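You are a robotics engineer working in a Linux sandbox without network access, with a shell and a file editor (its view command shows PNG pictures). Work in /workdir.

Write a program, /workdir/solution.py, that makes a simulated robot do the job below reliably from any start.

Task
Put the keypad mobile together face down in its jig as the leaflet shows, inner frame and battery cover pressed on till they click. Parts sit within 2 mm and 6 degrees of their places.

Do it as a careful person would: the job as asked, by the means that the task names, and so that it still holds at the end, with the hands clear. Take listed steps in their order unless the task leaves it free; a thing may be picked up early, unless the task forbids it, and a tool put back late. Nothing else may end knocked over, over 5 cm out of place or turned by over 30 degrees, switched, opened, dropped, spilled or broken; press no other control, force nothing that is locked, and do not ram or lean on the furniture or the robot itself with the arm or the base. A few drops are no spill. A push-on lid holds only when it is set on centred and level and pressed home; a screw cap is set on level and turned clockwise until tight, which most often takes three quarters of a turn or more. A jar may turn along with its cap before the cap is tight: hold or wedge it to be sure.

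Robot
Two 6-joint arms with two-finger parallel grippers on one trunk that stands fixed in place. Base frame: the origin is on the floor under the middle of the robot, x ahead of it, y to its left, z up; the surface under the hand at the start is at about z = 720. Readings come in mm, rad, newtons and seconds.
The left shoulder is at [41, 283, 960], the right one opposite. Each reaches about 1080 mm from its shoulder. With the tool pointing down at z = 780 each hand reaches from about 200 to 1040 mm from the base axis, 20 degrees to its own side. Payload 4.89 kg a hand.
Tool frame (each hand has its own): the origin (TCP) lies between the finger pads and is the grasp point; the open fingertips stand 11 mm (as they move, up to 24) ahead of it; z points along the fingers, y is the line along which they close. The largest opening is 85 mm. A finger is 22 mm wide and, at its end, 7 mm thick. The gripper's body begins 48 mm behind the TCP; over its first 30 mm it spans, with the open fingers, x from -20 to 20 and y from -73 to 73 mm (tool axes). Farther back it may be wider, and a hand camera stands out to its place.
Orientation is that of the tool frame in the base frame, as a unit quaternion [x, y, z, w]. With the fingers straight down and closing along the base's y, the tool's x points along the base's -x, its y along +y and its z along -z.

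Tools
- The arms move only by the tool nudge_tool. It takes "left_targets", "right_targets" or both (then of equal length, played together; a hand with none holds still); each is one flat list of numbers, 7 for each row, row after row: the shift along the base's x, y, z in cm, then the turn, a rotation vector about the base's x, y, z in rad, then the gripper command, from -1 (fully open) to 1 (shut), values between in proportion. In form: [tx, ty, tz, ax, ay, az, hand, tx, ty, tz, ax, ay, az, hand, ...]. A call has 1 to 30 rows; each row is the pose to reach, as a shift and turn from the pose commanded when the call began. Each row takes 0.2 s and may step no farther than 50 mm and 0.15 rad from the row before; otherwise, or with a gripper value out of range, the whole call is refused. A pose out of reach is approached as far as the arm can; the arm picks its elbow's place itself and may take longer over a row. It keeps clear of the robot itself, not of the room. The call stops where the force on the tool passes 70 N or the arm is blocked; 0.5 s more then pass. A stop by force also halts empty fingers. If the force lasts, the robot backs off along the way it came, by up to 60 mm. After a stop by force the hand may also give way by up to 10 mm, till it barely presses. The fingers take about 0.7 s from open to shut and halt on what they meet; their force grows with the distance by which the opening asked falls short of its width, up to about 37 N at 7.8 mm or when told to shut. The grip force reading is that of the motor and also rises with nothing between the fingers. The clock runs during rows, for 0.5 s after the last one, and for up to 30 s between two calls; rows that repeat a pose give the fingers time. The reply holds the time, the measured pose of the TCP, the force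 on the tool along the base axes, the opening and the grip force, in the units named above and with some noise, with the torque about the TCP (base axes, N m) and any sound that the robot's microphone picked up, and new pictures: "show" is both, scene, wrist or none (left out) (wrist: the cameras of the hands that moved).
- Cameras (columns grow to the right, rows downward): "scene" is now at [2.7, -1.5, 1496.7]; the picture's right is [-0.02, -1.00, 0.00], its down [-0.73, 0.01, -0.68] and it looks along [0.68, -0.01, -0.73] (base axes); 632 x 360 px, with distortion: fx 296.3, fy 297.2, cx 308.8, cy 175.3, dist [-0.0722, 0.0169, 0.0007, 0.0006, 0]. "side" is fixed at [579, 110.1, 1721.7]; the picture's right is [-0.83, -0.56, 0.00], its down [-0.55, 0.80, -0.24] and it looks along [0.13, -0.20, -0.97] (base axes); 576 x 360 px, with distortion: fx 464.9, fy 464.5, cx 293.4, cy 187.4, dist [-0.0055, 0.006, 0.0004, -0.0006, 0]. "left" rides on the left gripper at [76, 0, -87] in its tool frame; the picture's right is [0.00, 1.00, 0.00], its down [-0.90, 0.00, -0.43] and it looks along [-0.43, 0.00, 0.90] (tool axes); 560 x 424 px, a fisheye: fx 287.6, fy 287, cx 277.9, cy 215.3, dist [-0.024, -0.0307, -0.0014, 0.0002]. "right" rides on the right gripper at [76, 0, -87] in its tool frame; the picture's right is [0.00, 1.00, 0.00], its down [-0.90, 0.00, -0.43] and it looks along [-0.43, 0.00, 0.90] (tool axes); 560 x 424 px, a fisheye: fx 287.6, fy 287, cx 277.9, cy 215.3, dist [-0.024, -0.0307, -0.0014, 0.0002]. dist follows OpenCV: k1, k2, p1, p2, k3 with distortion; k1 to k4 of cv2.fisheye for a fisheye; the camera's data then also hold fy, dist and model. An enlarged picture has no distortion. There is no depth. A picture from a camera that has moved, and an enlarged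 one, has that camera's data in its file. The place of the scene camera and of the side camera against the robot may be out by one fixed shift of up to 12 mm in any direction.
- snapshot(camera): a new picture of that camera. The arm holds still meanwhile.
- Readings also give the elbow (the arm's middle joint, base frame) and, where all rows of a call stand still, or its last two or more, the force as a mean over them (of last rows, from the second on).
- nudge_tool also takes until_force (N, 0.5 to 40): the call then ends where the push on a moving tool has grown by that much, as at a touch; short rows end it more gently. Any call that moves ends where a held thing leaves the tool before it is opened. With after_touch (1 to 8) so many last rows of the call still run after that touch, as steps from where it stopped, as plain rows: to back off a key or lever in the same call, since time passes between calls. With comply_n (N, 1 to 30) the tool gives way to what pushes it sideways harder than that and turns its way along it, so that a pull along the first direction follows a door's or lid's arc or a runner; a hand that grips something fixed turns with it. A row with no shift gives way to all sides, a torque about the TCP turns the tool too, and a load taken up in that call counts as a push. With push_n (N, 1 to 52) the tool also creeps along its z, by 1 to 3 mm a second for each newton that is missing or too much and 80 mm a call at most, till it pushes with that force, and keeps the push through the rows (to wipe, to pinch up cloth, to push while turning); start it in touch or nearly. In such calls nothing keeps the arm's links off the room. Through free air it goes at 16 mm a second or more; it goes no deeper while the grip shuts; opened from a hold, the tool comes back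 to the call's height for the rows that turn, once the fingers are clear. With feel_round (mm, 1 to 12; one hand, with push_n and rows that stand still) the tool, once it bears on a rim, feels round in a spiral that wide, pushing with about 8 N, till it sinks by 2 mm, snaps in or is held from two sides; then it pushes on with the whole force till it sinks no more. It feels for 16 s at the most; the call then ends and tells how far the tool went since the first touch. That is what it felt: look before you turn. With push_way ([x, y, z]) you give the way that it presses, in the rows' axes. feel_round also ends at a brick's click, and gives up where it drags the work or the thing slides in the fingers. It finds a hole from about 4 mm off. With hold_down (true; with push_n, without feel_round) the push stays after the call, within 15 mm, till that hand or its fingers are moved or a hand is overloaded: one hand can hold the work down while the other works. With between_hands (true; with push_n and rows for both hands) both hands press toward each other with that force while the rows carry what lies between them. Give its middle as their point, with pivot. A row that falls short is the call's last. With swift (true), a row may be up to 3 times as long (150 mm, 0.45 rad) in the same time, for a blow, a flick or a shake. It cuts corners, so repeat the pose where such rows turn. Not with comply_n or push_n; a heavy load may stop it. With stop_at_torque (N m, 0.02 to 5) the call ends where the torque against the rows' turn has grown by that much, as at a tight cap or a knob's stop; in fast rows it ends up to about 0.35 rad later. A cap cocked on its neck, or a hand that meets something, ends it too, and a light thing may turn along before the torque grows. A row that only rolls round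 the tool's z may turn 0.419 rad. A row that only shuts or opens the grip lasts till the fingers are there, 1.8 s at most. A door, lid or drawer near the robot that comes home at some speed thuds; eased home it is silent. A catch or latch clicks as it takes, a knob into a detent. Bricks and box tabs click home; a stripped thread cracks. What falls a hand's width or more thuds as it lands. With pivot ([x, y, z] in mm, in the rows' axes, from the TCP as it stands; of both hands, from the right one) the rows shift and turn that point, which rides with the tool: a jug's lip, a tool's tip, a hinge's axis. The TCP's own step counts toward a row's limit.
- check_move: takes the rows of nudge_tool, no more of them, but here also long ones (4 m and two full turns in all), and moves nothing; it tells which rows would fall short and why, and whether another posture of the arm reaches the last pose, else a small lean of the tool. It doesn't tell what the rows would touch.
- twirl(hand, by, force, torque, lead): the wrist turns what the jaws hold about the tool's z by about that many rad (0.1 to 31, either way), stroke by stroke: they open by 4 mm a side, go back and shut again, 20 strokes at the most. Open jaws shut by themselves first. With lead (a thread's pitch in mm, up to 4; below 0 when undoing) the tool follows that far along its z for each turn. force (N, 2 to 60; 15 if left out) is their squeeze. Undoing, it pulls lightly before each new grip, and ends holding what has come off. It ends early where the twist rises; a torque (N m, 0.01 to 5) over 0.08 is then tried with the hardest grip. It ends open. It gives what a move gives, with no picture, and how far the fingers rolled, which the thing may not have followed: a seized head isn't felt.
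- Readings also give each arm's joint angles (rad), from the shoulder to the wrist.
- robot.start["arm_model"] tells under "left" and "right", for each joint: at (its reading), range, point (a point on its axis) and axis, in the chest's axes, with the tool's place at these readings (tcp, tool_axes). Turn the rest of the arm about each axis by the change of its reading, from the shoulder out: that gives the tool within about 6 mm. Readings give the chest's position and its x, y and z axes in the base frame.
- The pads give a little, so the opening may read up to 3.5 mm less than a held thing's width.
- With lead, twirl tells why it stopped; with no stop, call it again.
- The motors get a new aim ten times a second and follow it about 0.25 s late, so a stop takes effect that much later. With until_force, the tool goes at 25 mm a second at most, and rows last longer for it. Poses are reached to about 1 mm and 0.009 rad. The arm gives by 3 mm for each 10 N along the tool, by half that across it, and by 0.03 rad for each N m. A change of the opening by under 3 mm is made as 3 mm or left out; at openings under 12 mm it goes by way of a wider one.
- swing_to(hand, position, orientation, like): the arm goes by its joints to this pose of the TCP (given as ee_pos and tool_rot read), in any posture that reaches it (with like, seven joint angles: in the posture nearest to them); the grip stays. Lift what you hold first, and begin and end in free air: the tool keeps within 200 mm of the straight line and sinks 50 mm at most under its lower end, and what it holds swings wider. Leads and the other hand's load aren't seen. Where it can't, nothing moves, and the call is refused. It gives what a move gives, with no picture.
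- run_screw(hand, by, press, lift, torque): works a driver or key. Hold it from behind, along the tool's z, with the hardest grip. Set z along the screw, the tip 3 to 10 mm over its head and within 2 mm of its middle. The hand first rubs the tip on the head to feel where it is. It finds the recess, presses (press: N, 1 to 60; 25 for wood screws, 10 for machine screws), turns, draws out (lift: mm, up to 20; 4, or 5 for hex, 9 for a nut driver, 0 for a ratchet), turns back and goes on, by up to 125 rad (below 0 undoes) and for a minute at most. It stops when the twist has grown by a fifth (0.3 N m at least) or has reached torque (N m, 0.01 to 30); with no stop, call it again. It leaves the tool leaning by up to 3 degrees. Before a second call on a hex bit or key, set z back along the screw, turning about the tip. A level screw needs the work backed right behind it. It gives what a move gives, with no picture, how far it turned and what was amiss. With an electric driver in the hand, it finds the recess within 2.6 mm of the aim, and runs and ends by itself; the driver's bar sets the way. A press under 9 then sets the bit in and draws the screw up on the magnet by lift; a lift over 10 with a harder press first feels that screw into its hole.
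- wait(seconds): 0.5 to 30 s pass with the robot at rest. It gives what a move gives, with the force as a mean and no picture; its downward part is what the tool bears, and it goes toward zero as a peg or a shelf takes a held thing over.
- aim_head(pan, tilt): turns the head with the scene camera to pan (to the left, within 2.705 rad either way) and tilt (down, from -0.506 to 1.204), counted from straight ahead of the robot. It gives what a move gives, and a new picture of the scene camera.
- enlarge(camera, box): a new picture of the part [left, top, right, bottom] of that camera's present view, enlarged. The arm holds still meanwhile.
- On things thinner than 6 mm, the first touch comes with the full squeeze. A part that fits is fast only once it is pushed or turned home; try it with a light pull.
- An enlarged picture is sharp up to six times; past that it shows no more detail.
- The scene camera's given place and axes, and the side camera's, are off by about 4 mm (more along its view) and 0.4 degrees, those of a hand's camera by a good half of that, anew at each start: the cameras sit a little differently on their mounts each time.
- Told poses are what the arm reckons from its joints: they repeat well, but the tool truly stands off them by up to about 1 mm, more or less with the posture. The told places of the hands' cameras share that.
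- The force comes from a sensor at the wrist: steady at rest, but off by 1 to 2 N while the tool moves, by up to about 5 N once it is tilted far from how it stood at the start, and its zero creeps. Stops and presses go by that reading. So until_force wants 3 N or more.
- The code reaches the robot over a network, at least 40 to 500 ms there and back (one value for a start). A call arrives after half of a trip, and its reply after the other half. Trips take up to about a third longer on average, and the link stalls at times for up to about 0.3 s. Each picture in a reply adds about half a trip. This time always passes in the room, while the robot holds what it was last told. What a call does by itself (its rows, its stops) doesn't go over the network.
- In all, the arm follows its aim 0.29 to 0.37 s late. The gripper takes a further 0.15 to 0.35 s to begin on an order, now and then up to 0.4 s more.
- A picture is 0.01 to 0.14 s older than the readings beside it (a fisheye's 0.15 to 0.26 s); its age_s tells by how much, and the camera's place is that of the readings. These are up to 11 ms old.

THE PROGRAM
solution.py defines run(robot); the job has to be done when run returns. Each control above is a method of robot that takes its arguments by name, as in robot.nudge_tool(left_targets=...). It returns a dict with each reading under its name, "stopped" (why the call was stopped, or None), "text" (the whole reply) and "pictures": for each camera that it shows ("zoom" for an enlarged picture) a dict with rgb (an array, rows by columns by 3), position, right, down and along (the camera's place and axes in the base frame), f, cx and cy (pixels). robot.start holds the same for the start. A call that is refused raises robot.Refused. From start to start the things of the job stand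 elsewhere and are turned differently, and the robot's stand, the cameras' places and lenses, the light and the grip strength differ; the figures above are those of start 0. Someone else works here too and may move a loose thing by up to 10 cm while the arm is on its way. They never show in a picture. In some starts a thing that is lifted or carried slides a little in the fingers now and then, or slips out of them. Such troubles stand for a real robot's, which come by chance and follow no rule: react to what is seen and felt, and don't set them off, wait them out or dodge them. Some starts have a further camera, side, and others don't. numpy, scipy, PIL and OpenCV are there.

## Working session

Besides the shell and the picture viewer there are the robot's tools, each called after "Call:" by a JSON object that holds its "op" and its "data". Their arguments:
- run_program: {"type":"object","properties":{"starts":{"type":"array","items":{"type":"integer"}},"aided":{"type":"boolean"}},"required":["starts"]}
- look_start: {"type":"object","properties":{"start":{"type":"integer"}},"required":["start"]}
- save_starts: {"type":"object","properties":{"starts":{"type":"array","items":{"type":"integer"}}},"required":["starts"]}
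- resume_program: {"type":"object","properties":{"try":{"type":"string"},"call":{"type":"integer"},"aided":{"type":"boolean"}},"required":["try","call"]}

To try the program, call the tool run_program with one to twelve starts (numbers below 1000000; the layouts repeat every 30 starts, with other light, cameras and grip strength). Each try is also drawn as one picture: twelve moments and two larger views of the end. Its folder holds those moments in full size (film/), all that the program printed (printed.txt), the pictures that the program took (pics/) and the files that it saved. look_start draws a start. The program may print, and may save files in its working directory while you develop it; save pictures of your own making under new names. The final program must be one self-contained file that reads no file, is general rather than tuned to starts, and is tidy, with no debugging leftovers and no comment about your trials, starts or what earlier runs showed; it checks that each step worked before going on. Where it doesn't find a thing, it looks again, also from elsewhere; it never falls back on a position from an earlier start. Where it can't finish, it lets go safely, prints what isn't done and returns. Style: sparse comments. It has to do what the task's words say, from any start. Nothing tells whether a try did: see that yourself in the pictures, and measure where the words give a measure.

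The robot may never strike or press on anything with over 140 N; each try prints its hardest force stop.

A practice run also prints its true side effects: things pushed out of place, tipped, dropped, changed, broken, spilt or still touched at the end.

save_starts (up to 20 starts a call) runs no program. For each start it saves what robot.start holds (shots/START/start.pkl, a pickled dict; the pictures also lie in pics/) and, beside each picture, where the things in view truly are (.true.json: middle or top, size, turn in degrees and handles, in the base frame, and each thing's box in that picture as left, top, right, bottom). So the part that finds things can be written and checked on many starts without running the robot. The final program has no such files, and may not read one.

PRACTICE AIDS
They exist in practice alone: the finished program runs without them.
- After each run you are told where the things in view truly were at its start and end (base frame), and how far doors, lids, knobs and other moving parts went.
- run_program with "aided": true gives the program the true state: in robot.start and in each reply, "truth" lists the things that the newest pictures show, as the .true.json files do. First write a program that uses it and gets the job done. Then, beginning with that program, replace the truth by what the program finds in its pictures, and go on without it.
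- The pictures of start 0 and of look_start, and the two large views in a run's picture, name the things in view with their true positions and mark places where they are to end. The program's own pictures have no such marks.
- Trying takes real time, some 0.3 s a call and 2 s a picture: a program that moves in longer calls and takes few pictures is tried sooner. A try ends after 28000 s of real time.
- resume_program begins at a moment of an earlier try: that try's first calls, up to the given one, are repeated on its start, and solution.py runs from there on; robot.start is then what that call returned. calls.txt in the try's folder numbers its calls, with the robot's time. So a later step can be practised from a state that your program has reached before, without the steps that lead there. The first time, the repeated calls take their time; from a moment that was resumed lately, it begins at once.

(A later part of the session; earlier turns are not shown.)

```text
truly, at the end (base frame, mm): blue front shell middle [840.0, -31.0, 741.0], turned -90.0 degrees; red earpiece middle [841.0, 24.0, 740.0], turned 90.0 degrees; silver charging socket middle [841.0, -86.0, 740.0], turned -90.0 degrees; white display middle [840.0, -5.0, 740.0], turned -90.0 degrees; grey keypad middle [840.0, -54.0, 740.0], turned -90.0 degrees; green main board middle [841.0, -30.0, 745.0], turned -90.0 degrees; yellow torch lamp middle [841.0, 23.0, 751.0], turned -90.0 degrees; black phone camera middle [841.0, 9.0, 751.0], turned -90.0 degrees; gold vibration motor middle [841.0, -27.0, 751.0], turned 9.0 degrees; orange ringer middle [851.0, -109.0, 736.0], turned 166.0 degrees; keypad mobile battery middle [981.0, 84.0, 723.0], turned 173.0 degrees; grey inner frame middle [840.0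, -31.0, 745.0], turned -90.0 degrees; blue battery cover middle [668.0, 224.0, 724.0], turned 167.0 degrees; brown mailer front wall middle [636.0, 560.0, 721.0], turned to 0.0 degrees (shut 90.0, open 0.0); brown mailer right front ear middle [637.0, 440.0, 721.0], turned to -0.0 degrees (shut 90.0, open 0.0); brown mailer left front ear middle [637.0, 680.0, 721.0], turned to -0.0 degrees (shut 90.0, open 0.0)
truly, parts that move: brown mailer right inner wall turns from 90 (shut) to 0 (open) degrees: 0 at the start, 0 to 0 on the way, 0 at the end; brown mailer right wall top turns from 90 (shut) to 0 (open) degrees: 0 at the start, 0 to 0 on the way, 0 at the end; brown mailer front wall turns from 90 (shut) to 0 (open) degrees: 0 at the start, 0 to 0 on the way, 0 at the end; brown mailer right front ear turns from 90 (shut) to 0 (open) degrees: -0 at the start, -0 to -0 on the way, -0 at the end; brown mailer left front ear turns from 90 (shut) to 0 (open) degrees: -0 at the start, -0 to -0 on the way, -0 at the end; brown mailer right lid wing turns from 90 (shut) to 0 (open) degrees: 0 at the start, 0 to 0 on the way, 0 at the end
Trying again, as the front shell was dropped (test).
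Trying again, as the fingers are held up beside the front shell.
Trying again, as the fingers are held up beside the front shell.
Trying again, as the earpiece slipped out of the fingers.
Trying again, as the fingers missed the display.
Trying again, as the fingers missed the display.
Trying again, as the display was dropped (test).
Trying again, as the display slipped out of the fingers.
Trying again, as the camera is not where it was.
Trying again, as the camera was dropped (test).
Trying again, as the vibration motor is not where it was.
Trying again, as the vibration motor was dropped (test).
Trying again, as the torch lamp was dropped (test).
Trying again, as the ringer was dropped (test).
Trying again, as the ringer is not where it was.
Stopped, as the ringer is not to be seen. Not fitted: ringer, battery, battery cover
real 3419s cpu 658s

start 69: the program ran to its end; ended at 2989 s after 1216 calls; force stops 0; side effects: none; picture: runs/059_start69/film.png
truly, at the start (base frame, mm): blue front shell middle [650.0, -234.0, 725.0], turned -119.0 degrees; red earpiece middle [844.0, 127.0, 722.0], turned -140.0 degrees; silver charging socket middle [555.0, -35.0, 722.0], turned -90.0 degrees; white display middle [610.0, -92.0, 722.0], turned -115.0 degrees; grey keypad middle [834.0, 71.0, 723.0], turned 20.0 degrees; green main board middle [857.0, -67.0, 730.0], turned -95.0 degrees; yellow torch lamp middle [803.0, -5.0, 723.0], turned 72.0 degrees; black phone camera middle [682.0, 23.0, 723.0], turned -143.0 degrees; gold vibration motor middle [749.0, -239.0, 723.0], turned 130.0 degrees; orange ringer middle [805.0, -168.0, 723.0], turned 102.0 degrees; keypad mobile battery middle [759.0, -298.0, 723.0], turned -35.0 degrees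; grey inner frame middle [489.0, 7.0, 725.0], turned -83.0 degrees; blue battery cover middle [598.0, 189.0, 724.0], turned 50.0 degrees; return label middle [773.0, 255.0, 795.0], turned -90.0 degrees; brown mailer right inner wall middle [622.0, 317.0, 721.0], turned to 0.0 degrees (shut 90.0, open 0.0); brown mailer right wall top middle [622.0, 349.0, 721.0], turned to 0.0 degrees (shut 90.0, open 0.0)
truly, at the end (base frame, mm): blue front shell middle [740.0, -80.0, 741.0], turned -90.0 degrees; red earpiece middle [739.0, -26.0, 740.0], turned 90.0 degrees; silver charging socket middle [739.0, -135.0, 740.0], turned 90.0 degrees; white display middle [740.0, -56.0, 740.0], turned -90.0 degrees; grey keypad middle [740.0, -103.0, 740.0], turned -90.0 degrees; green main board middle [739.0, -80.0, 745.0], turned -90.0 degrees; yellow torch lamp middle [739.0, -26.0, 751.0], turned 90.0 degrees; black phone camera middle [740.0, -40.0, 751.0], turned 90.0 degrees; gold vibration motor middle [740.0, -77.0, 751.0], turned 123.0 degrees; orange ringer middle [740.0, -59.0, 751.0], turned 90.0 degrees; keypad mobile battery middle [739.0, -112.0, 751.0], turned -90.0 degrees; grey inner frame middle [740.0, -80.0, 745.0], turned -90.0 degrees; blue battery cover middle [740.0, -80.0, 752.0], turned -90.0 degrees; brown mailer front wall middle [536.0, 510.0, 721.0], turned to 0.0 degrees (shut 90.0, open 0.0); brown mailer left front ear middle [537.0, 630.0, 721.0], turned to -0.0 degrees (shut 90.0, open 0.0); brown mailer right front ear middle [537.0, 390.0, 721.0], turned to -0.0 degrees (shut 90.0, open 0.0)
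truly, parts that move: brown mailer right inner wall turns from 90 (shut) to 0 (open) degrees: 0 at the start, 0 to 0 on the way, 0 at the end; brown mailer right wall top turns from 90 (shut) to 0 (open) degrees: 0 at the start, 0 to 0 on the way, 0 at the end; brown mailer right lid wing turns from 90 (shut) to 0 (open) degrees: 0 at the start, 0 to 0 on the way, 0 at the end; brown mailer front wall turns from 90 (shut) to 0 (open) degrees: 0 at the start, 0 to 0 on the way, 0 at the end; brown mailer left front ear turns from 90 (shut) to 0 (open) degrees: -0 at the start, -0 to -0 on the way, -0 at the end; brown mailer right front ear turns from 90 (shut) to 0 (open) degrees: -0 at the start, -0 to -0 on the way, -0 at the end; brown mailer right outer wall turns from 90 (shut) to 0 (open) degrees: -0 at the start, -0 to -0 on the way, -0 at the end
Trying again, as the front shell was dropped (test).
Trying again, as the fingers are held up beside the front shell.
Trying again, as the fingers missed the front shell.
Trying again, as the front shell is not where it was.
Trying again, as the fingers are held up beside the front shell.
Trying again, as the fingers are held up beside the front shell.
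Trying again, as the fingers are held up beside the front shell.
Trying again, as the fingers are held up beside the front shell.
Trying again, as the front shell is not where it was.
Trying again, as the fingers missed the earpiece.
Trying again, as the earpiece is not where it was.
Trying again, as the earpiece was dropped (test).
Trying again, as the keypad was dropped (test).
Trying again, as the keypad slipped out of the fingers.
Trying again, as the keypad slipped out of the fingers.
Trying again, as the keypad slipped out of the fingers.
Trying again, as the main board was dropped (test).
Trying again, as the fingers are held up beside the main board.
Trying again, as the fingers are held up beside the main board.
Trying again, as the fingers missed the main board.
Trying again, as the inner frame was dropped (test).
Trying again, as the fingers are held up beside the inner frame.
Trying again, as the fingers are held up beside the inner frame.
Trying again, as the camera is not where it was.
Trying again, as the camera has slid in the fingers.
Trying again, as the vibration motor was dropped (test).
Trying again, as the torch lamp is not where it was.
Trying again, as the torch lamp was dropped (test).
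Trying again, as the ringer was dropped (test).
Trying again, as the battery cover was dropped (test).
The mobile is assembled.
real 3535s cpu 652s
```

```bash
cd /workdir; F='spot#.*\(locate\|search\|sight\)'; sed -n '/FORCED DROP charging/,$p' runs/059_start67/notes.txt | grep -v "$F" | cut -c1-150 | head -24; echo; sed -n '/FORCED DROP main/,$p' runs/059_start66/notes.txt | grep -v "$F" | cut -c1-150 | head -40; echo; sed -n '/FORCED DROP main/,$p' runs/059_start65/notes.txt | grep -v "$F" | cut -c1-150 | head -44
```

```text
[163] FORCED DROP charging socket [ 32.92 -10.81  58.82]
[163] TROUBLE the charging socket was dropped (test)
[166] -- find charging socket
[177] examined charging socket 0 [859.76 -78.68 754.06] y-179.6 t2.8 0.43 like 0.17 0.24 marks 0.60 0.04 False
[177] examined charging socket 1 [874.47 -83.56 737.17] y-88.9 t3.4 0.57 like 0.00 0.00 marks 0.02 0.00 True
[177] examined charging socket 2 [860.71 -86.3  731.14] y178.9 t8.4 0.69 like 0.74 0.53 marks 0.51 0.37 False
[177] examined charging socket 3 [858.28 -85.51 740.97] y-179.1 t5.2 0.63 like 0.40 0.40 marks 0.48 0.37 True
[185] examined charging socket 0 [889.75 -60.03 736.19] y-68.1 t2.8 0.34 like 0.15 0.15 marks 0.00 0.00 True
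[185] examined charging socket 1 [889.77 -60.03 736.19] y-68.1 t2.7 0.64 like 0.21 0.20 marks 0.00 0.00 True
[185] examined charging socket 2 [889.72 -59.29 737.42] y-68.0 t3.1 0.54 like 0.21 0.34 marks 0.00 0.00 True
[185] examined charging socket 3 [889.32 -60.68 733.43] y-67.7 t3.4 0.57 like 0.22 0.19 marks 0.00 0.01 False
[193] examined charging socket 0 [862.   -89.25 734.07] y-179.2 t3.6 0.47 like 0.29 0.38 marks 0.15 0.57 True
[193] examined charging socket 1 [875.7  -83.37 738.51] y-179.6 t0.8 0.71 like 0.00 0.00 marks 0.04 0.08 True
[193] examined charging socket 2 [871.3  -92.54 716.61] y92.1 t7.9 0.65 like 0.13 0.71 marks 0.05 0.04 False
[193] examined charging socket 3 [862.09 -86.48 718.54] y-177.3 t8.8 0.73 like 0.63 0.62 marks 0.24 0.30 False
[208]   charted battery cover 0.86 [732. 180. 720.] y-88.4 t0.0
[208]   charted display 0.79 [828.46 235.38 720.  ] y136.6 t0.0
[208]   charted main board 0.76 [996. -16. 728.] y-91.8 t0.0
[208]   charted keypad 0.76 [986.92 181.54 720.  ] y101.3 t0.0
[208]   charted ringer 0.73 [ 873.08 -226.15  720.  ] y-80.0 t0.0
[208]   charted vibration motor 0.68 [ 956. -275.  720.] y0.0 t0.0
[208]   charted battery 0.48 [ 946.92 -201.54  720.  ] y144.0 t0.0
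[208]   charted torch lamp 0.46 [ 815. -153.  720.] y-10.0 t0.0
[208]   charted inner frame 0.43 [ 670. -170.  720.] y39.3 t0.0

[370] FORCED DROP main board [ 0.17  0.31 59.02]
[370] TROUBLE the main board was dropped (test)
[373] -- find main board
[384] examined main board 0 [752.97  72.46 745.26] y-90.6 t4.0 0.94 like 0.72 0.62 marks 0.98 0.94 True
[384] plan 17.09 left True q 2 lean 0.00 shift 15.00 skew 0.00
[388]   spot#134 aim_at main board [753.04  72.47 745.37] y-90.6 t4.0 d [0.07 0.01 0.11] m 0.89
[390] TROUBLE the fingers are held up beside the main board
[390] plan 18.13 right True q 2 lean 0.00 shift 15.00 skew 0.00
[395]   spot#135 aim_at main board [752.56  72.24 745.34] y-90.5 t4.0 d [-0.49 -0.23  0.07] m 0.89
[399] TROUBLE the fingers are held up beside the main board
[399] plan 18.88 right True q 0 lean -6.00 shift 0.00 skew 0.00
[404]   spot#136 aim_at main board [752.82  72.27 745.26] y-90.5 t4.0 d [0.25 0.03 0.03] m 0.87
[407] TROUBLE the fingers are held up beside the main board
[407] plan 29.17 right True q 2 lean 0.00 shift 15.00 skew 0.00
[412]   spot#137 aim_at main board [752.65  72.24 745.26] y-90.5 t4.0 d [-0.17 -0.03  0.01] m 0.89
[414] TROUBLE the fingers are held up beside the main board
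[414] shove [774.6   72.04 746.75] [-75.     0.63  -0.  ]
[421]   shoved [767.97  72.43 770.72] 746.05
[423] -- find main board
[441]   charted battery cover 0.87 [672. 274. 720.] y101.5 t0.0
[441]   charted torch lamp 0.75 [880. 166. 720.] y60.0 t0.0
[441]   charted ringer 0.66 [ 582.31 -129.23  720.  ] y10.0 t0.0
[441]   charted camera 0.52 [ 871. -162.  720.] y-33.8 t0.0
[441]   charted battery 0.51 [ 751.54 -144.62  720.  ] y-15.4 t0.0
[441]   charted vibration motor 0.50 [ 810. -173.  720.] y0.0 t0.0
[441]   charted inner frame 0.42 [ 652. -164.  720.] y-88.4 t0.0
[441] chart 48s missing ['main board'] jig [740.13  70.15 720.  ] y-90.1 t0.0
[458]   charted battery cover 0.86 [670. 274. 720.] y104.7 t0.0
[458]   charted vibration motor 0.80 [ 810. -173.  720.] y0.0 t0.0
[458]   charted torch lamp 0.71 [880. 166. 720.] y60.0 t0.0
[458]   charted battery 0.53 [ 751.54 -147.69  720.  ] y-15.4 t0.0
[458]   charted camera 0.49 [ 871. -162.  720.] y-33.8 t0.0
[458]   charted inner frame 0.45 [ 652. -164.  720.] y-88.4 t0.0
[458] chart 73s missing ['main board', 'ringer'] jig [740.13  70.15 720.  ] y-90.1 t0.0
[472]   charted battery cover 0.88 [670. 274. 720.] y104.7 t0.0
[472]   charted torch lamp 0.75 [880. 166. 720.] y60.0 t0.0
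[472]   charted vibration motor 0.69 [ 811. -173.  720.] y0.0 t0.0
[472]   charted ringer 0.65 [ 582.31 -129.23  720.  ] y10.0 t0.0
[472]   charted battery 0.53 [ 751.54 -147.69  720.  ] y-15.4 t0.0
[472]   charted camera 0.50 [ 872. -162.  720.] y-33.8 t0.0

[364] FORCED DROP main board [-21.61  33.26  61.34]
[364] TROUBLE the main board was dropped (test)
[367] -- find main board
[380] examined main board 0 [905.04 -44.67 728.  ] y-71.3 t21.9 0.87 like 0.66 0.64 marks 0.91 0.83 True
[380] plan 166.17 left True q 0 lean -44.00 shift 0.00 skew 0.00
[386]   spot#131 aim_at main board [905.03 -44.6  728.12] y-71.5 t21.8 d [-0.    0.07  0.12] m 0.90
[393] TROUBLE the fingers are held up beside the main board
[393] plan 171.63 left True q 2 lean 42.00 shift 0.00 skew 0.00
[398]   spot#132 aim_at main board [905.45 -45.17 728.16] y-71.5 t21.9 d [ 0.46 -0.55  0.16] m 0.79
[405] TROUBLE the fingers are held up beside the main board
[405] shove [886.35  11.71 727.9 ] [ 23.77 -71.13  -0.  ]
[413]   shoved [882.39   9.34 750.04] 725.44
[415] -- find main board
[427] examined main board 0 [909.2  -48.59 725.16] y-70.2 t12.1 0.79 like 0.69 0.72 marks 0.92 0.81 True
[427] plan 152.36 left True q 0 lean -32.00 shift 0.00 skew 0.00
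[433]   spot#141 aim_at main board [909.26 -48.23 725.12] y-70.4 t12.1 d [ 0.06  0.36 -0.03] m 0.84
[440] TROUBLE the fingers are held up beside the main board
[440] plan 157.42 left True q 2 lean 30.00 shift 15.00 skew 0.00
[445]   spot#142 aim_at main board [909.56 -48.84 725.12] y-70.5 t12.1 d [ 0.3  -0.6  -0.01] m 0.80
[452] TROUBLE the fingers are held up beside the main board
[452] shove [889.31 -56.09 729.71] [29.53 10.45 -0.  ]
[462]   shoved [902.21 -51.34 758.3 ] 733.69
[464] -- find main board
[475] examined main board 0 [909.39 -48.51 724.82] y-70.2 t11.3 0.77 like 0.68 0.69 marks 0.92 0.76 True
[475] plan 155.90 left True q 0 lean -30.00 shift 0.00 skew 0.00
[481]   spot#151 aim_at main board [909.33 -48.41 724.97] y-70.5 t11.2 d [-0.06  0.1   0.15] m 0.84
[488] TROUBLE the fingers are held up beside the main board
[488] plan 157.74 right True q 0 lean 46.00 shift 30.00 skew -28.00
[494]   spot#152 aim_at main board [909.36 -48.3  724.99] y-70.1 t11.3 d [0.06 0.12 0.15] m 0.78
[496] TROUBLE the fingers are held up beside the main board
[496] shove [889.07 -55.74 729.09] [29.59 10.69 -0.  ]
[503]   shoved [901.81 -51.54 757.9 ] 733.29
[505] -- find main board
[516] examined main board 0 [909.29 -48.44 724.79] y-70.2 t9.9 0.87 like 0.68 0.74 marks 0.93 0.94 True
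[516] plan 157.85 right True q 2 lean -46.00 shift -30.00 skew -28.00
[520]   spot#161 aim_at main board [908.95 -47.85 724.85] y-70.2 t9.9 d [-0.33  0.6   0.06] m 0.68
[522] TROUBLE the fingers are held up beside the main board
[522] plan 161.45 left True q 2 lean 30.00 shift 0.00 skew 0.00
[528]   spot#162 aim_at main board [909.64 -48.59 724.71] y-70.5 t9.9 d [ 0.69 -0.75 -0.11] m 0.75
[532] TROUBLE the fingers are held up beside the main board
[532] shove [889.23 -55.9  728.49] [29.38 10.39 -0.  ]
[541]   shoved [902.21 -51.34 758.3 ] 733.69
[543] -- find main board
[554] examined main board 0 [909.41 -48.59 725.1 ] y-70.2 t10.8 0.82 like 0.68 0.73 marks 0.93 0.88 True
```

```bash
cd /workdir; ls; wc -l src/*.py; cat mk.sh; cat src/a_head.py src/b_shapes.py
```

```text
alltruth.pkl
brief.py
cal1.py
cal1b.py
cal1c.py
cal1d.py
dev.py
devfit.py
devlog.py
dv.py
ed.py
ex1.py
ex2.py
ex3.py
ex4.py
ex5.py
ex6.py
ex7.py
ex8.py
ex9.py
lastpics.py
lib0.py
mk.sh
mont.py
ov.py
ov2.py
pics
runs
shots
show.py
solution.py
src
start0
stats.py
t1.py
t2.py
tmp
   92 src/a_head.py
  109 src/b_shapes.py
  301 src/c_vision.py
   86 src/d_models.py
  183 src/e_arm.py
  152 src/f_bench.py
   99 src/g_grasp.py
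  174 src/h_job.py
  409 src/i_job.py
 1605 total
#!/bin/sh
cd /workdir
if [ "$1" = final ]; then cat src/[a-z]_*.py | grep -v '^ *note(' > solution.py
else cat src/[a-z]_*.py devlog.py $1 > solution.py; fi
python -c "import solution"
"""Assembles the keypad mobile in its jig. Lengths in mm, angles in rad."""
import re
from collections import Counter
from contextlib import suppress
from copy import copy
from itertools import cycle, product

import cv2
import numpy as np
from scipy.ndimage import gaussian_filter1d
from scipy.spatial.transform import Rotation as Rot

TABLE = 720.0
UP = np.array([0.0, 0.0, 1.0])


def turn(yaw):
    return Rot.from_rotvec([0, 0, yaw])


def wrap(angle, period=2 * np.pi):
    return (angle + period / 2) % period - period / 2


class Pose:
    def __init__(self, p, r=None):
        self.p = np.array(p, float)
        self.r = Rot.identity() if r is None else r

    def __matmul__(self, other):
        return Pose(self.apply(other.p), self.r * other.r)

    def apply(self, points):
        return self.r.apply(points) + self.p

    def inv(self):
        return Pose(-self.r.inv().apply(self.p), self.r.inv())

    def moved(self, shift):
        return Pose(self.p + shift, self.r)

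    def turned(self, yaw):
        return Pose(self.p, self.r * turn(yaw))

    def level(self, z):
        return Pose([*self.p[:2], z], turn(self.yaw))

    @property
    def yaw(self):
        x = self.r.apply([1, 0, 0])
        return np.arctan2(x[1], x[0])

    @property
    def tilt(self):
        return np.arccos(np.clip(self.r.apply(UP)[2], -1, 1))


ORIGIN = Pose([0, 0, 0])


class Box:
    def __init__(self, pose, low, high):
        self.pose, self.low, self.high = pose, np.array(low, float), np.array(high, float)

    def gap(self, points, axes=3):
        """How far points lie outside the box; below zero inside."""
        local = self.pose.inv().apply(points)
        return np.maximum(self.low - local, local - self.high)[..., :axes].max(-1)

    def hides(self, eye, points):
        start = self.pose.inv().apply(eye)
        ray = self.pose.inv().apply(points) - start
        ray[np.abs(ray) < 1e-9] = 1e-9
        a, b = (self.low - start) / ray, (self.high - start) / ray
        enter, leave = np.minimum(a, b).max(1), np.maximum(a, b).min(1)
        return (enter < leave) & (enter < 1) & (leave > 0)

    def corners(self):
        return self.pose.apply(list(product(*zip(self.low, self.high))))


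class Trouble(Exception):
    pass


class Slip(Trouble):
    pass


class Lost(Trouble):
    pass


# ---------------------------------------------------------------- shapes

COLOURS = dict(
    table=(128, 140, 152), blue=(62, 95, 168), black=(48, 51, 56), dark=(62, 66, 74), grey=(96, 104, 116),
    pale=(143, 149, 162), silver=(172, 175, 183), white=(210, 214, 218), red=(182, 74, 70),
    gold=(190, 172, 115), brass=(170, 148, 85), amber=(205, 138, 55), orange=(182, 123, 92),
    yellow=(203, 193, 100), green=(50, 124, 80), navy=(38, 48, 86), brown=(150, 112, 78))


def tone(rgb):
    """Brightness and two colour axes, in which a change of light is a mere offset."""
    r, g, b = np.moveaxis(np.log(np.asarray(rgb, np.float32) + 14), -1, 0)
    return np.stack([(r + g + b) / 3, 0.9 * (r - b), 1.2 * (g - (r + b) / 2)], -1)


class Patch:
    """A level rectangle with round corners; `foot` is the lower end of its side walls."""

    def __init__(self, colour, z, lx, ly=None, r=0.0, x=0.0, y=0.0, foot=None, weight=1.0):
        self.colour, self.z, self.foot, self.weight = colour, z, foot, weight
        self.mid = np.array([x, y], float)
        self.r = lx / 2 if ly is None else max(r, 0.01)
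        self.core = np.array([lx, ly or lx]) / 2 - self.r

    def distance(self, xy):
        d = np.abs(xy - self.mid) - self.core
        return np.linalg.norm(np.maximum(d, 0), axis=-1) + np.minimum(d.max(-1), 0) - self.r

    def rim(self, gap):
        points, normals = [], []
        for k, sign in enumerate([(1, 1), (-1, 1), (-1, -1), (1, -1)]):
            corner = self.mid + self.core * sign
            n = int(round(self.r * np.pi / 2 / min(gap, 0.6 * self.r + 0.5)))
            for a in (k + (np.arange(n) + 0.5) / max(n, 1)) * np.pi / 2:
                normals.append(np.array([np.cos(a), np.sin(a)]))
                points.append(corner + self.r * normals[-1])
            out = np.array([np.cos((k + 1) * np.pi / 2), np.sin((k + 1) * np.pi / 2)])
            length = 2 * self.core[k % 2]
            n = int(round(length / gap))
            for t in (np.arange(n) + 0.5) / max(n, 1) * length:
                normals.append(out)
                points.append(corner + self.r * out + t * np.array([-out[1], out[0]]))
        return np.array(points), np.array(normals)


class Shape:
    """The edges and colours of a thing seen from above; later patches cover earlier ones.

    `blocks` (x from, x to, y from, y to, height) make up its bulk and are mirrored in x and y.
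    """

    def __init__(self, patches, period=2 * np.pi, blocks=()):
        self.patches, self.period = patches, period
        body = patches[0]
        self.size = 2 * (body.core + body.r)
        self.top = body.z
        self.height = max([patch.z for patch in patches] + [block[4] for block in blocks])
        self.blocks = blocks or [(0, self.size[0] / 2, 0, self.size[1] / 2, self.height)]
        gap = np.clip(self.size.sum() / 70, 0.6, 2.0)
        rows = []
        for k, patch in enumerate(patches):
            xy, out = patch.rim(gap)
            inner, outer = self.cover(xy - 0.3 * out), self.cover(xy + 0.3 * out)
            for q, n, i, o in zip(xy, out, inner, outer):
                if i != k or o > k or not patch.weight:
                    continue
                step = tone(COLOURS[patches[o].colour if o >= 0 else 'table']) - tone(COLOURS[patch.colour])
                heights = [patch.z] if patch.foot is None else [patch.z, patch.foot] if step.any() else []
                rows += [[*q, z, *n, 0, *step, patch.weight, o < 0, foot, k] for foot, z in enumerate(heights)]
        rows = np.array(rows)
        self.points, self.normals, self.steps = rows[:, :3], rows[:, 3:6], rows[:, 6:9]
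        self.weights, self.outer, self.foot = rows[:, 9], rows[:, 10] > 0, rows[:, 11] > 0
        self.patch = rows[:, 12].astype(int)
        self.faint = ~self.steps.any(1)
        xy = np.array(list(product(np.linspace(-0.43, 0.43, 12), repeat=2))) * self.size
        xy = xy[np.all([np.abs(patch.distance(xy)) > 0.5 for patch in patches], 0) & (self.cover(xy) >= 0)]
        self.face = np.c_[xy, [patches[k].z for k in self.cover(xy)]]
        self.tones = tone([COLOURS[patches[k].colour] for k in self.cover(xy)])

    def cover(self, xy):
        index = np.full(len(xy), -1)
        for k, patch in enumerate(self.patches):
            index[patch.distance(xy) < 0] = k
        return index

    def fallen(self, back):
        """The thing on its back and, where it is small enough to stay so, on its sides."""
        body, (length, width) = self.patches[0], self.size
        back = Shape(back or [Patch(body.colour, self.top, length, width, body.r, foot=0)], min(self.period, np.pi))
        if not body.core.any():
            slices = [Patch(body.colour, body.r * (1 + h), self.top, width * np.sqrt(1 - h * h), foot=body.r * (1 - h))
                      for h in np.linspace(0, 0.95, 9)]
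            sides = [[Patch(body.colour, 1.5 * body.r, self.top, width, weight=0)] + slices]
        else:
            sides = [[Patch(body.colour, high, self.top, wide, foot=0)]
                     for high, wide in sorted({(length, width), (width, length)}) if high < 21]
        return [back] + [Shape(side, np.pi) for side in sides]

    def box(self, pose, margin=0.0):
        half = self.size / 2 + margin
        return Box(pose, [*-half, 0], [*half, self.height])

    def solids(self, pose, margin):
        def spans(near, far):
            return [(near - margin, far + margin), (-far - margin, margin - near)] if near else [(-far - margin, far + margin)]

        return [Box(pose, [x[0], y[0], -5], [x[1], y[1], z])
                for x0, x1, y0, y1, z in self.blocks for x in spans(x0, x1) for y in spans(y0, y1)]
```

```bash
cd /workdir; cat src/c_vision.py
```

```text
# ---------------------------------------------------------------- vision

class View:
    """One picture with its camera. `covers` are boxes that stand in the way."""

    def __init__(self, picture, covers=()):
        self.rgb = picture.get('rgb')
        axes = np.array([picture['right'], picture['down'], picture['along']], float).T
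        self.pose = self.told = Pose(picture['position'], Rot.from_matrix(axes))
        self.focal = np.array([picture['f'], picture.get('fy', picture['f'])])
        self.centre = np.array([picture['cx'], picture['cy']])
        self.model, self.dist = picture.get('model'), picture.get('dist')
        self.covers = list(covers)

    def past(self, covers):
        view = copy(self)
        view.covers = self.covers + covers
        return view

    def project(self, points, pose=None):
        x, y, z = (pose or self.pose).inv().apply(points).T
        z = np.maximum(z, 1e-3)
        a, b, k = x / z, y / z, self.dist
        r2 = a * a + b * b + 1e-12
        if self.model == 'fisheye':
            t = np.arctan(np.sqrt(r2))
            m = t * (1 + k[0] * t**2 + k[1] * t**4 + k[2] * t**6 + k[3] * t**8) / np.sqrt(r2)
            a, b = a * m, b * m
        elif k is not None:
            m = 1 + k[0] * r2 + k[1] * r2**2 + k[4] * r2**3
            a, b = (a * m + 2 * k[2] * a * b + k[3] * (r2 + 2 * a * a),
                    b * m + 2 * k[3] * a * b + k[2] * (r2 + 2 * b * b))
        return self.centre + self.focal * np.stack([a, b], -1)

    def sees(self, points, pixels, margin=3):
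        height, width = self.rgb.shape[:2]
        ok = (pixels > margin).all(1) & (pixels < [width - 1 - margin, height - 1 - margin]).all(1)
        if self.model == 'fisheye':
            ok &= np.linalg.norm(pixels - self.centre, axis=1) < 0.9 * self.focal[0]
        for cover in self.covers:
            ok[ok] = ~cover.hides(self.pose.p, points[ok])
        return ok

    def detail(self, point):
        """Pixels to the millimetre at a point."""
        return self.focal[0] / max((self.pose.inv().apply(point))[2], 1)

    def sample(self, pixels, blur=0.0):
        rgb = self.rgb.astype(np.float32)
        if blur > 0.3:
            rgb = cv2.GaussianBlur(rgb, (0, 0), blur)
        pixels = np.clip(pixels, -10, 10000).astype(np.float32)
        return cv2.remap(rgb, pixels[..., 0], pixels[..., 1], cv2.INTER_LINEAR, borderMode=cv2.BORDER_REPLICATE)

    def tones(self, points):
        pixels = self.project(points)
        return tone(self.sample(pixels[None]))[0], self.sees(points, pixels)

    def likeness(self, shape, pose):
        """How well the colours at a place suit a shape, in the light that the table round it shows."""
        face, seen = self.tones(pose.apply(shape.face))
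        ring, clear = self.tones(pose.apply((shape.points + 10 * shape.normals)[shape.outer]))
        if seen.mean() < 0.3 or not clear.any():
            return 0.0
        off = (face - shape.tones)[seen] - np.median(ring[clear], 0) + tone(COLOURS['table'])
        # Colours are richer from near by.
        hue = (shape.tones[seen] - tone(COLOURS['table'])) * [0, 1, 1]
        off -= hue * np.clip((off * hue).sum(1) / ((hue**2).sum(1) + 1e-6), 0, 0.7)[:, None]
        return float(np.exp(-0.5 * ((off / [0.45, 0.3, 0.2])**2).sum(1)).mean())


class Plan:
    """Views redrawn as a map of the plane z = 0 of `pose`, with the colour edges in it."""

    def __init__(self, views, pose, half, scale):
        self.pose, self.scale = pose, scale
        self.half = np.ceil(np.array(half) * scale).astype(int)
        ys, xs = np.mgrid[-self.half[1]:self.half[1] + 1, -self.half[0]:self.half[0] + 1] / scale
        points = pose.apply(np.stack([xs, ys, 0 * xs], -1).reshape(-1, 3))
        self.rgb = np.zeros(xs.shape + (3,), np.float32)
        slope = np.zeros(xs.shape + (2, 3), np.float32)
        depth = np.zeros(xs.shape, np.float32)
        for view in views:
            pixels = view.project(points)
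            seen = view.sees(points, pixels, 1).reshape(xs.shape)
            if not seen.any():
                continue
            inside = cv2.distanceTransform(seen.astype(np.uint8), cv2.DIST_C, 3)
            rgb = view.sample(pixels.reshape(xs.shape + (2,)), 0.4 * view.detail(points[seen.ravel()].mean(0)) / scale)
            smooth = tone(cv2.GaussianBlur(rgb, (0, 0), 0.9))
            use = (inside > depth) & (inside > 2)
            self.rgb[use], depth[use] = rgb[use], inside[use]
            slope[use] = np.stack(np.gradient(smooth, axis=(1, 0)), 2)[use]
        self.seen = depth > 0
        self.contrast = np.sqrt((slope**2).sum((2, 3)))
        unit = slope / np.hypot(self.contrast, 0.03)[:, :, None, None]
        gx, gy = unit[:, :, 0], unit[:, :, 1]
        self.layers = [np.dstack([gx, (gx**2 - gy**2).sum(-1)]), np.dstack([gy, 2 * (gx * gy).sum(-1)])]

    def points(self, rows, columns):
        xy = (np.stack([columns, rows], -1) - self.half) / self.scale
        return self.pose.apply(np.c_[xy, np.zeros(len(xy))])

    def search(self, shape, yaws, allowed=None, count=1, apart=None, signed=False):
        """The best places of a shape whose top lies in the plane, as (score, pose), best first."""
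        use = ~shape.foot & (np.abs(shape.points[:, 2] - shape.top) < 4)
        weights = shape.weights[use] / shape.weights[use].sum()
        steps = shape.steps[use] / (np.linalg.norm(shape.steps[use], axis=1, keepdims=True) + 1e-6)
        plain = np.where(shape.outer[use], 0.4 if signed else 1.0, shape.faint[use])
        reach = int(np.linalg.norm(shape.points[:, :2], axis=1).max() * self.scale) + 2
        if allowed is None:
            allowed = np.ones(self.seen.shape, bool)
        rows, columns = np.nonzero(allowed)
        if not len(rows):
            return []
        top, left, bottom, right = rows.min(), columns.min(), rows.max() + 1, columns.max() + 1
        layers = [np.pad(a, ((reach, reach), (reach, reach), (0, 0)))[top:bottom + 2 * reach, left:right + 2 * reach]
                  for a in self.layers]
        best = np.full((bottom - top, right - left), -1, np.float32)
        best_yaw = np.zeros_like(best)
        for yaw in yaws:
            spot = np.rint(turn(yaw).apply(shape.points[use])[:, :2] * self.scale).astype(int) + reach
            nx, ny, _ = turn(yaw).apply(shape.normals[use]).T
            score = 0
            for layer, n, twice in zip(layers, (nx, ny), (nx**2 - ny**2, 2 * nx * ny)):
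                kernel = np.zeros((2 * reach + 1, 2 * reach + 1, 4), np.float32)
                np.add.at(kernel, (spot[:, 1], spot[:, 0]),
                          np.c_[steps * (n * (1 - plain))[:, None], twice * plain] * weights[:, None])
                score = score + cv2.matchTemplate(layer, kernel, cv2.TM_CCORR)
            best_yaw[score > best] = yaw
            best = np.maximum(best, score)
        best[~allowed[top:bottom, left:right]] = -1
        found = []
        for _ in range(count):
            row, column = np.unravel_index(best.argmax(), best.shape)
            if best[row, column] <= 0:
                break
            r = self.pose.r * turn(best_yaw[row, column])
            at = self.points([row + top], [column + left])[0]
            found.append((float(best[row, column]), Pose(at - r.apply(UP) * shape.top, r)))
            cv2.circle(best, (int(column), int(row)), int((apart or shape.size.min() * 0.6) * self.scale) + 1, -1, -1)
        return found


def yaw_range(shape, scale, spread=np.pi):
    step = min(2.0 / (np.linalg.norm(shape.size) / 2 * scale), 0.25)
    spread = min(spread, shape.period / 2)
    return np.linspace(-spread, spread, 2 * int(np.ceil(spread / step)) + 1) if spread > 0.01 else [0.0]


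def find_edges(shape, view, pose, span):
    """Looks for each edge of the shape across its expected place, `span` mm to either side."""
    points, normals = pose.apply(shape.points), pose.r.apply(shape.normals)
    ray = view.pose.p - points
    facing = (ray * normals).sum(1) / np.linalg.norm(ray, axis=1)
    walled = np.array([p.foot is not None for p in shape.patches])[shape.patch]
    crease = walled & ~shape.foot & (facing > 0)
    pixels = view.project(points)
    shown = ~shape.faint & (~shape.foot | (facing > 0)) & (~crease | (facing > 0.15))
    index = np.nonzero(shown & view.sees(points, pixels, 5))[0]
    if not len(index):
        return index, np.zeros((0, 2)), np.zeros((0, 2)), np.zeros(0)
    points, normals, pixels, crease = points[index], normals[index], pixels[index], crease[index]
    along = view.project(points + 0.1 * np.cross(pose.r.apply(UP), normals)) - pixels
    along /= np.linalg.norm(along, axis=1, keepdims=True)
    across = along[:, ::-1] * [1, -1]
    across *= np.sign(((view.project(points + 0.1 * normals) - pixels) * across).sum(1))[:, None]
    span = max(span * view.detail(pose.p), 1.5)
    offsets = np.arange(-np.ceil(span) - 3, np.ceil(span) + 3.1, 0.5)
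    line = pixels[:, None] + offsets[:, None] * across[:, None]
    strips = view.sample(np.concatenate([line + k * along[:, None] for k in range(-2, 3)]))
    profile = strips.reshape((5,) + line.shape[:2] + (3,)).mean(0)
    slope = 2 * gaussian_filter1d(tone(profile), 1.8, axis=1, order=1)
    steps = np.where(crease[:, None], [-1.0, 0, 0], shape.steps[index])
    steps /= np.linalg.norm(steps, axis=1, keepdims=True) + 1e-6
    free = shape.outer[index] & ~crease
    response = np.where(free[:, None], np.linalg.norm(slope * [0.7, 1.3, 1.3], axis=2), (slope * steps[:, None]).sum(2))
    peaks = (response >= np.roll(response, 1, 1)) & (response >= np.roll(response, -1, 1)) & (np.abs(offsets) <= span)
    rank = np.where(peaks, np.sqrt(np.maximum(response, 0)) * np.exp(-0.5 * (offsets / span)**2), 0)
    rows, at = np.arange(len(index)), rank.argmax(1)
    strength = np.where(rank.max(1) > 0, response[rows, at], 0)
    # The place comes from the plain grey levels, which blur shifts to neither side.
    plain = gaussian_filter1d(profile, 1.8, axis=1, order=1)
    plain = (plain * plain[rows, at][:, None]).sum(2)
    at = np.clip(at, 4, len(offsets) - 5)
    for _ in range(3):
        at = at + (plain[rows, at + 1] > plain[rows, at]) - (plain[rows, at - 1] > plain[rows, at])
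    a, b, c = plain[rows, at - 1], plain[rows, at], plain[rows, at + 1]
    offset = offsets[at] + 0.5 * np.clip(0.5 * (a - c) / np.minimum(a - 2 * b + c, -1e-9), -1, 1)
    weight = shape.weights[index] * np.where(crease, 0.25, 1) * np.clip(strength / 0.02 - 0.4, 0, 1)
    return index, pixels + offset[:, None] * across, across, weight


def marks(shape, view, pose, span=0.5):
    """The share of the pattern on a shape's face that shows; a plain face has none."""
    index, _, _, weight = find_edges(shape, view, pose, span)
    inner = ~shape.outer[index]
    return weight[inner].sum() / (shape.weights[index][inner].sum() + 1e-6)


def nudged(pose, change):
    return pose @ Pose(change[:3], Rot.from_rotvec(change[3:6]))


def fit(shape, views, guess, slack, spans=(1.5, 0.7, 0.3, 0.2), mount=None):
    """Fits a shape's pose to the edges in the views.

    `slack` is the doubt about the guess in x, y, z and the three turns. With `mount`, six more
    values are fitted: how the camera truly sits. Returns the pose, the share of the edges in
    view that were found, the share in view, and the mount.
    """
    slack = np.array(slack, float)
    x = np.zeros(len(slack))

    def misses(x, edges):
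        pose = nudged(guess, x)
        return np.concatenate([
            ((view.project(pose.apply(shape.points[index]), mount and view.told @ nudged(mount, x[6:])) - at)
             * across).sum(1) / view.detail(pose.p) for view, (index, at, across, _) in edges])

    for span in spans:
        if mount:
            for view in views:
                view.pose = view.told @ nudged(mount, x[6:])
        edges = [(view, find_edges(shape, view, nudged(guess, x), span)) for view in views]
        edges = [e for e in edges if len(e[1][0])]
        if sum(len(e[1][0]) for e in edges) < 12:
            return guess, 0.0, 0.0, mount
        weight = np.concatenate([e[1][3] for e in edges])
        pixel = 1 / np.mean([view.detail(guess.p) for view, _ in edges])
        width = max(span / 4, 0.4 * pixel)
        tiny = 1e-3 * slack
        miss = misses(x, edges)
        slopes = np.stack([(misses(x + d, edges) - miss) / d.sum() for d in np.diag(tiny)], 1)
        change = np.zeros(len(x))
        for soft in (2, 1.5, 1, 1, 1):
            left = miss + slopes @ change
            w = weight / (1 + (left / (soft * width))**2)**2 / (3 * width)**2
            change = -np.linalg.solve(slopes.T @ (slopes * w[:, None]) + np.diag(slack**-2.0),
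                                      slopes.T @ (w * miss) + x / slack**2)
        x = x + change
    index = np.concatenate([e[1][0] for e in edges])
    good = (np.abs(misses(x, edges)) < max(0.25, 1.2 * pixel)) & (weight > 0)
    support = (shape.weights[index] * good).sum() / shape.weights[index].sum()
    in_view = shape.weights[np.unique(index[~shape.foot[index]])].sum() / shape.weights[~shape.foot & ~shape.faint].sum()
    return nudged(guess, x), support, in_view, mount and nudged(mount, x[6:])


def spot(shape, view, near, reach, spread=np.pi, rise=0.3, tilt=0.003, odds=lambda pose: 1):
    """Finds a shape in one view, within `reach` of a pose along its x and y and turned by up to
    `spread`. Returns its pose and how well it matches."""
    reach, tilt = np.broadcast_to(reach, 2), np.broadcast_to(tilt, 2)
    scale = min(3.0, 110 / shape.size.max(), 150 / reach.max())
    plan = Plan([view], near @ Pose(shape.top * UP), reach + np.linalg.norm(shape.size) / 2, scale)
    cells = np.dstack(np.indices(plan.seen.shape)[::-1])
    allowed = (np.abs(cells - plan.half) <= reach * scale).all(2)
    wide = reach.min() > 30
    found = plan.search(shape, yaw_range(shape, scale, spread), allowed, 6 if wide else 3, None if wide else 1.0, wide)
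    guesses = [pose for _, pose in found]
    if spread > 3 and shape.period > 4:
        guesses += [pose.turned(np.pi) for pose in guesses[:2]]
    slack = [*np.minimum(reach, 3), rise, *tilt, min(spread, shape.period / 2, 0.1)]
    spans = [span for span in (4, 2.5) if span * scale < 3 or rise > 1.5] + [1.5, 0.7, 0.4, 0.3]
    best = near, 0.0
    for guess in [near] + guesses:
        pose, support, in_view, _ = fit(shape, [view], guess, slack, spans)
        match = support * min(1, in_view / 0.25) * odds(pose)
        if match > best[1] + 0.03:
            best = pose, match
    return best


def crossing(views, points):
    """Where the lines of sight through these points meet."""
    rays = [point - view.pose.p for view, point in zip(views, points)]
    across = [np.eye(3) - np.outer(ray, ray) / (ray @ ray) for ray in rays]
    return np.linalg.solve(sum(across), sum(a @ point for a, point in zip(across, points)))


def locate(shape, views, near):
    """The full pose of a shape from two views, and how well it matches."""
    top, guesses = shape.top * UP, [near]
    for reach in (22, 4):
        found = [spot(shape, view, guesses[-1], reach, np.pi, 2.0, 0.15) for view in views]
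        middle = crossing(views, [pose.apply(top) for pose, _ in found])
        guesses += [Pose(middle - pose.r.apply(top), pose.r) for pose, _ in sorted(found, key=lambda f: f[1])]
    slack = [2, 2, 3, 0.2, 0.2, min(0.1, shape.period)]
    fits = [fit(shape, views, guess, slack, (2.5, 1.5, 0.7, 0.5, 0.4)) for guess in guesses]
    return max(((pose, support * min(1, in_view / 0.25)) for pose, support, in_view, _ in fits), key=lambda f: f[1])


def calibrate(views, jig):
    """How a camera sits on its hand, from views of the jig with the wrist turned."""
    poses, matches = zip(*[spot(JIG, view, jig, 20, 0.1, 3.0) for view in views])
    rows = np.vstack([np.c_[np.eye(3), -view.told.r.as_matrix()] for view in views] + [np.c_[np.zeros((3, 3)), np.eye(3) / 20]])
    x = np.linalg.lstsq(rows, np.concatenate([pose.p for pose in poses] + [np.zeros(3)]), rcond=None)[0]
    jig, support, _, mount = fit(JIG, views, Pose(x[:3], poses[np.argmax(matches)].r),
                                 [3, 3, 3, 0.002, 0.002, 0.02, 2, 2, 2, 0.003, 0.003, 0.003],
                                 (2.5, 1.5, 1, 0.7, 0.5), Pose(x[3:]))
    return jig, mount, support
```

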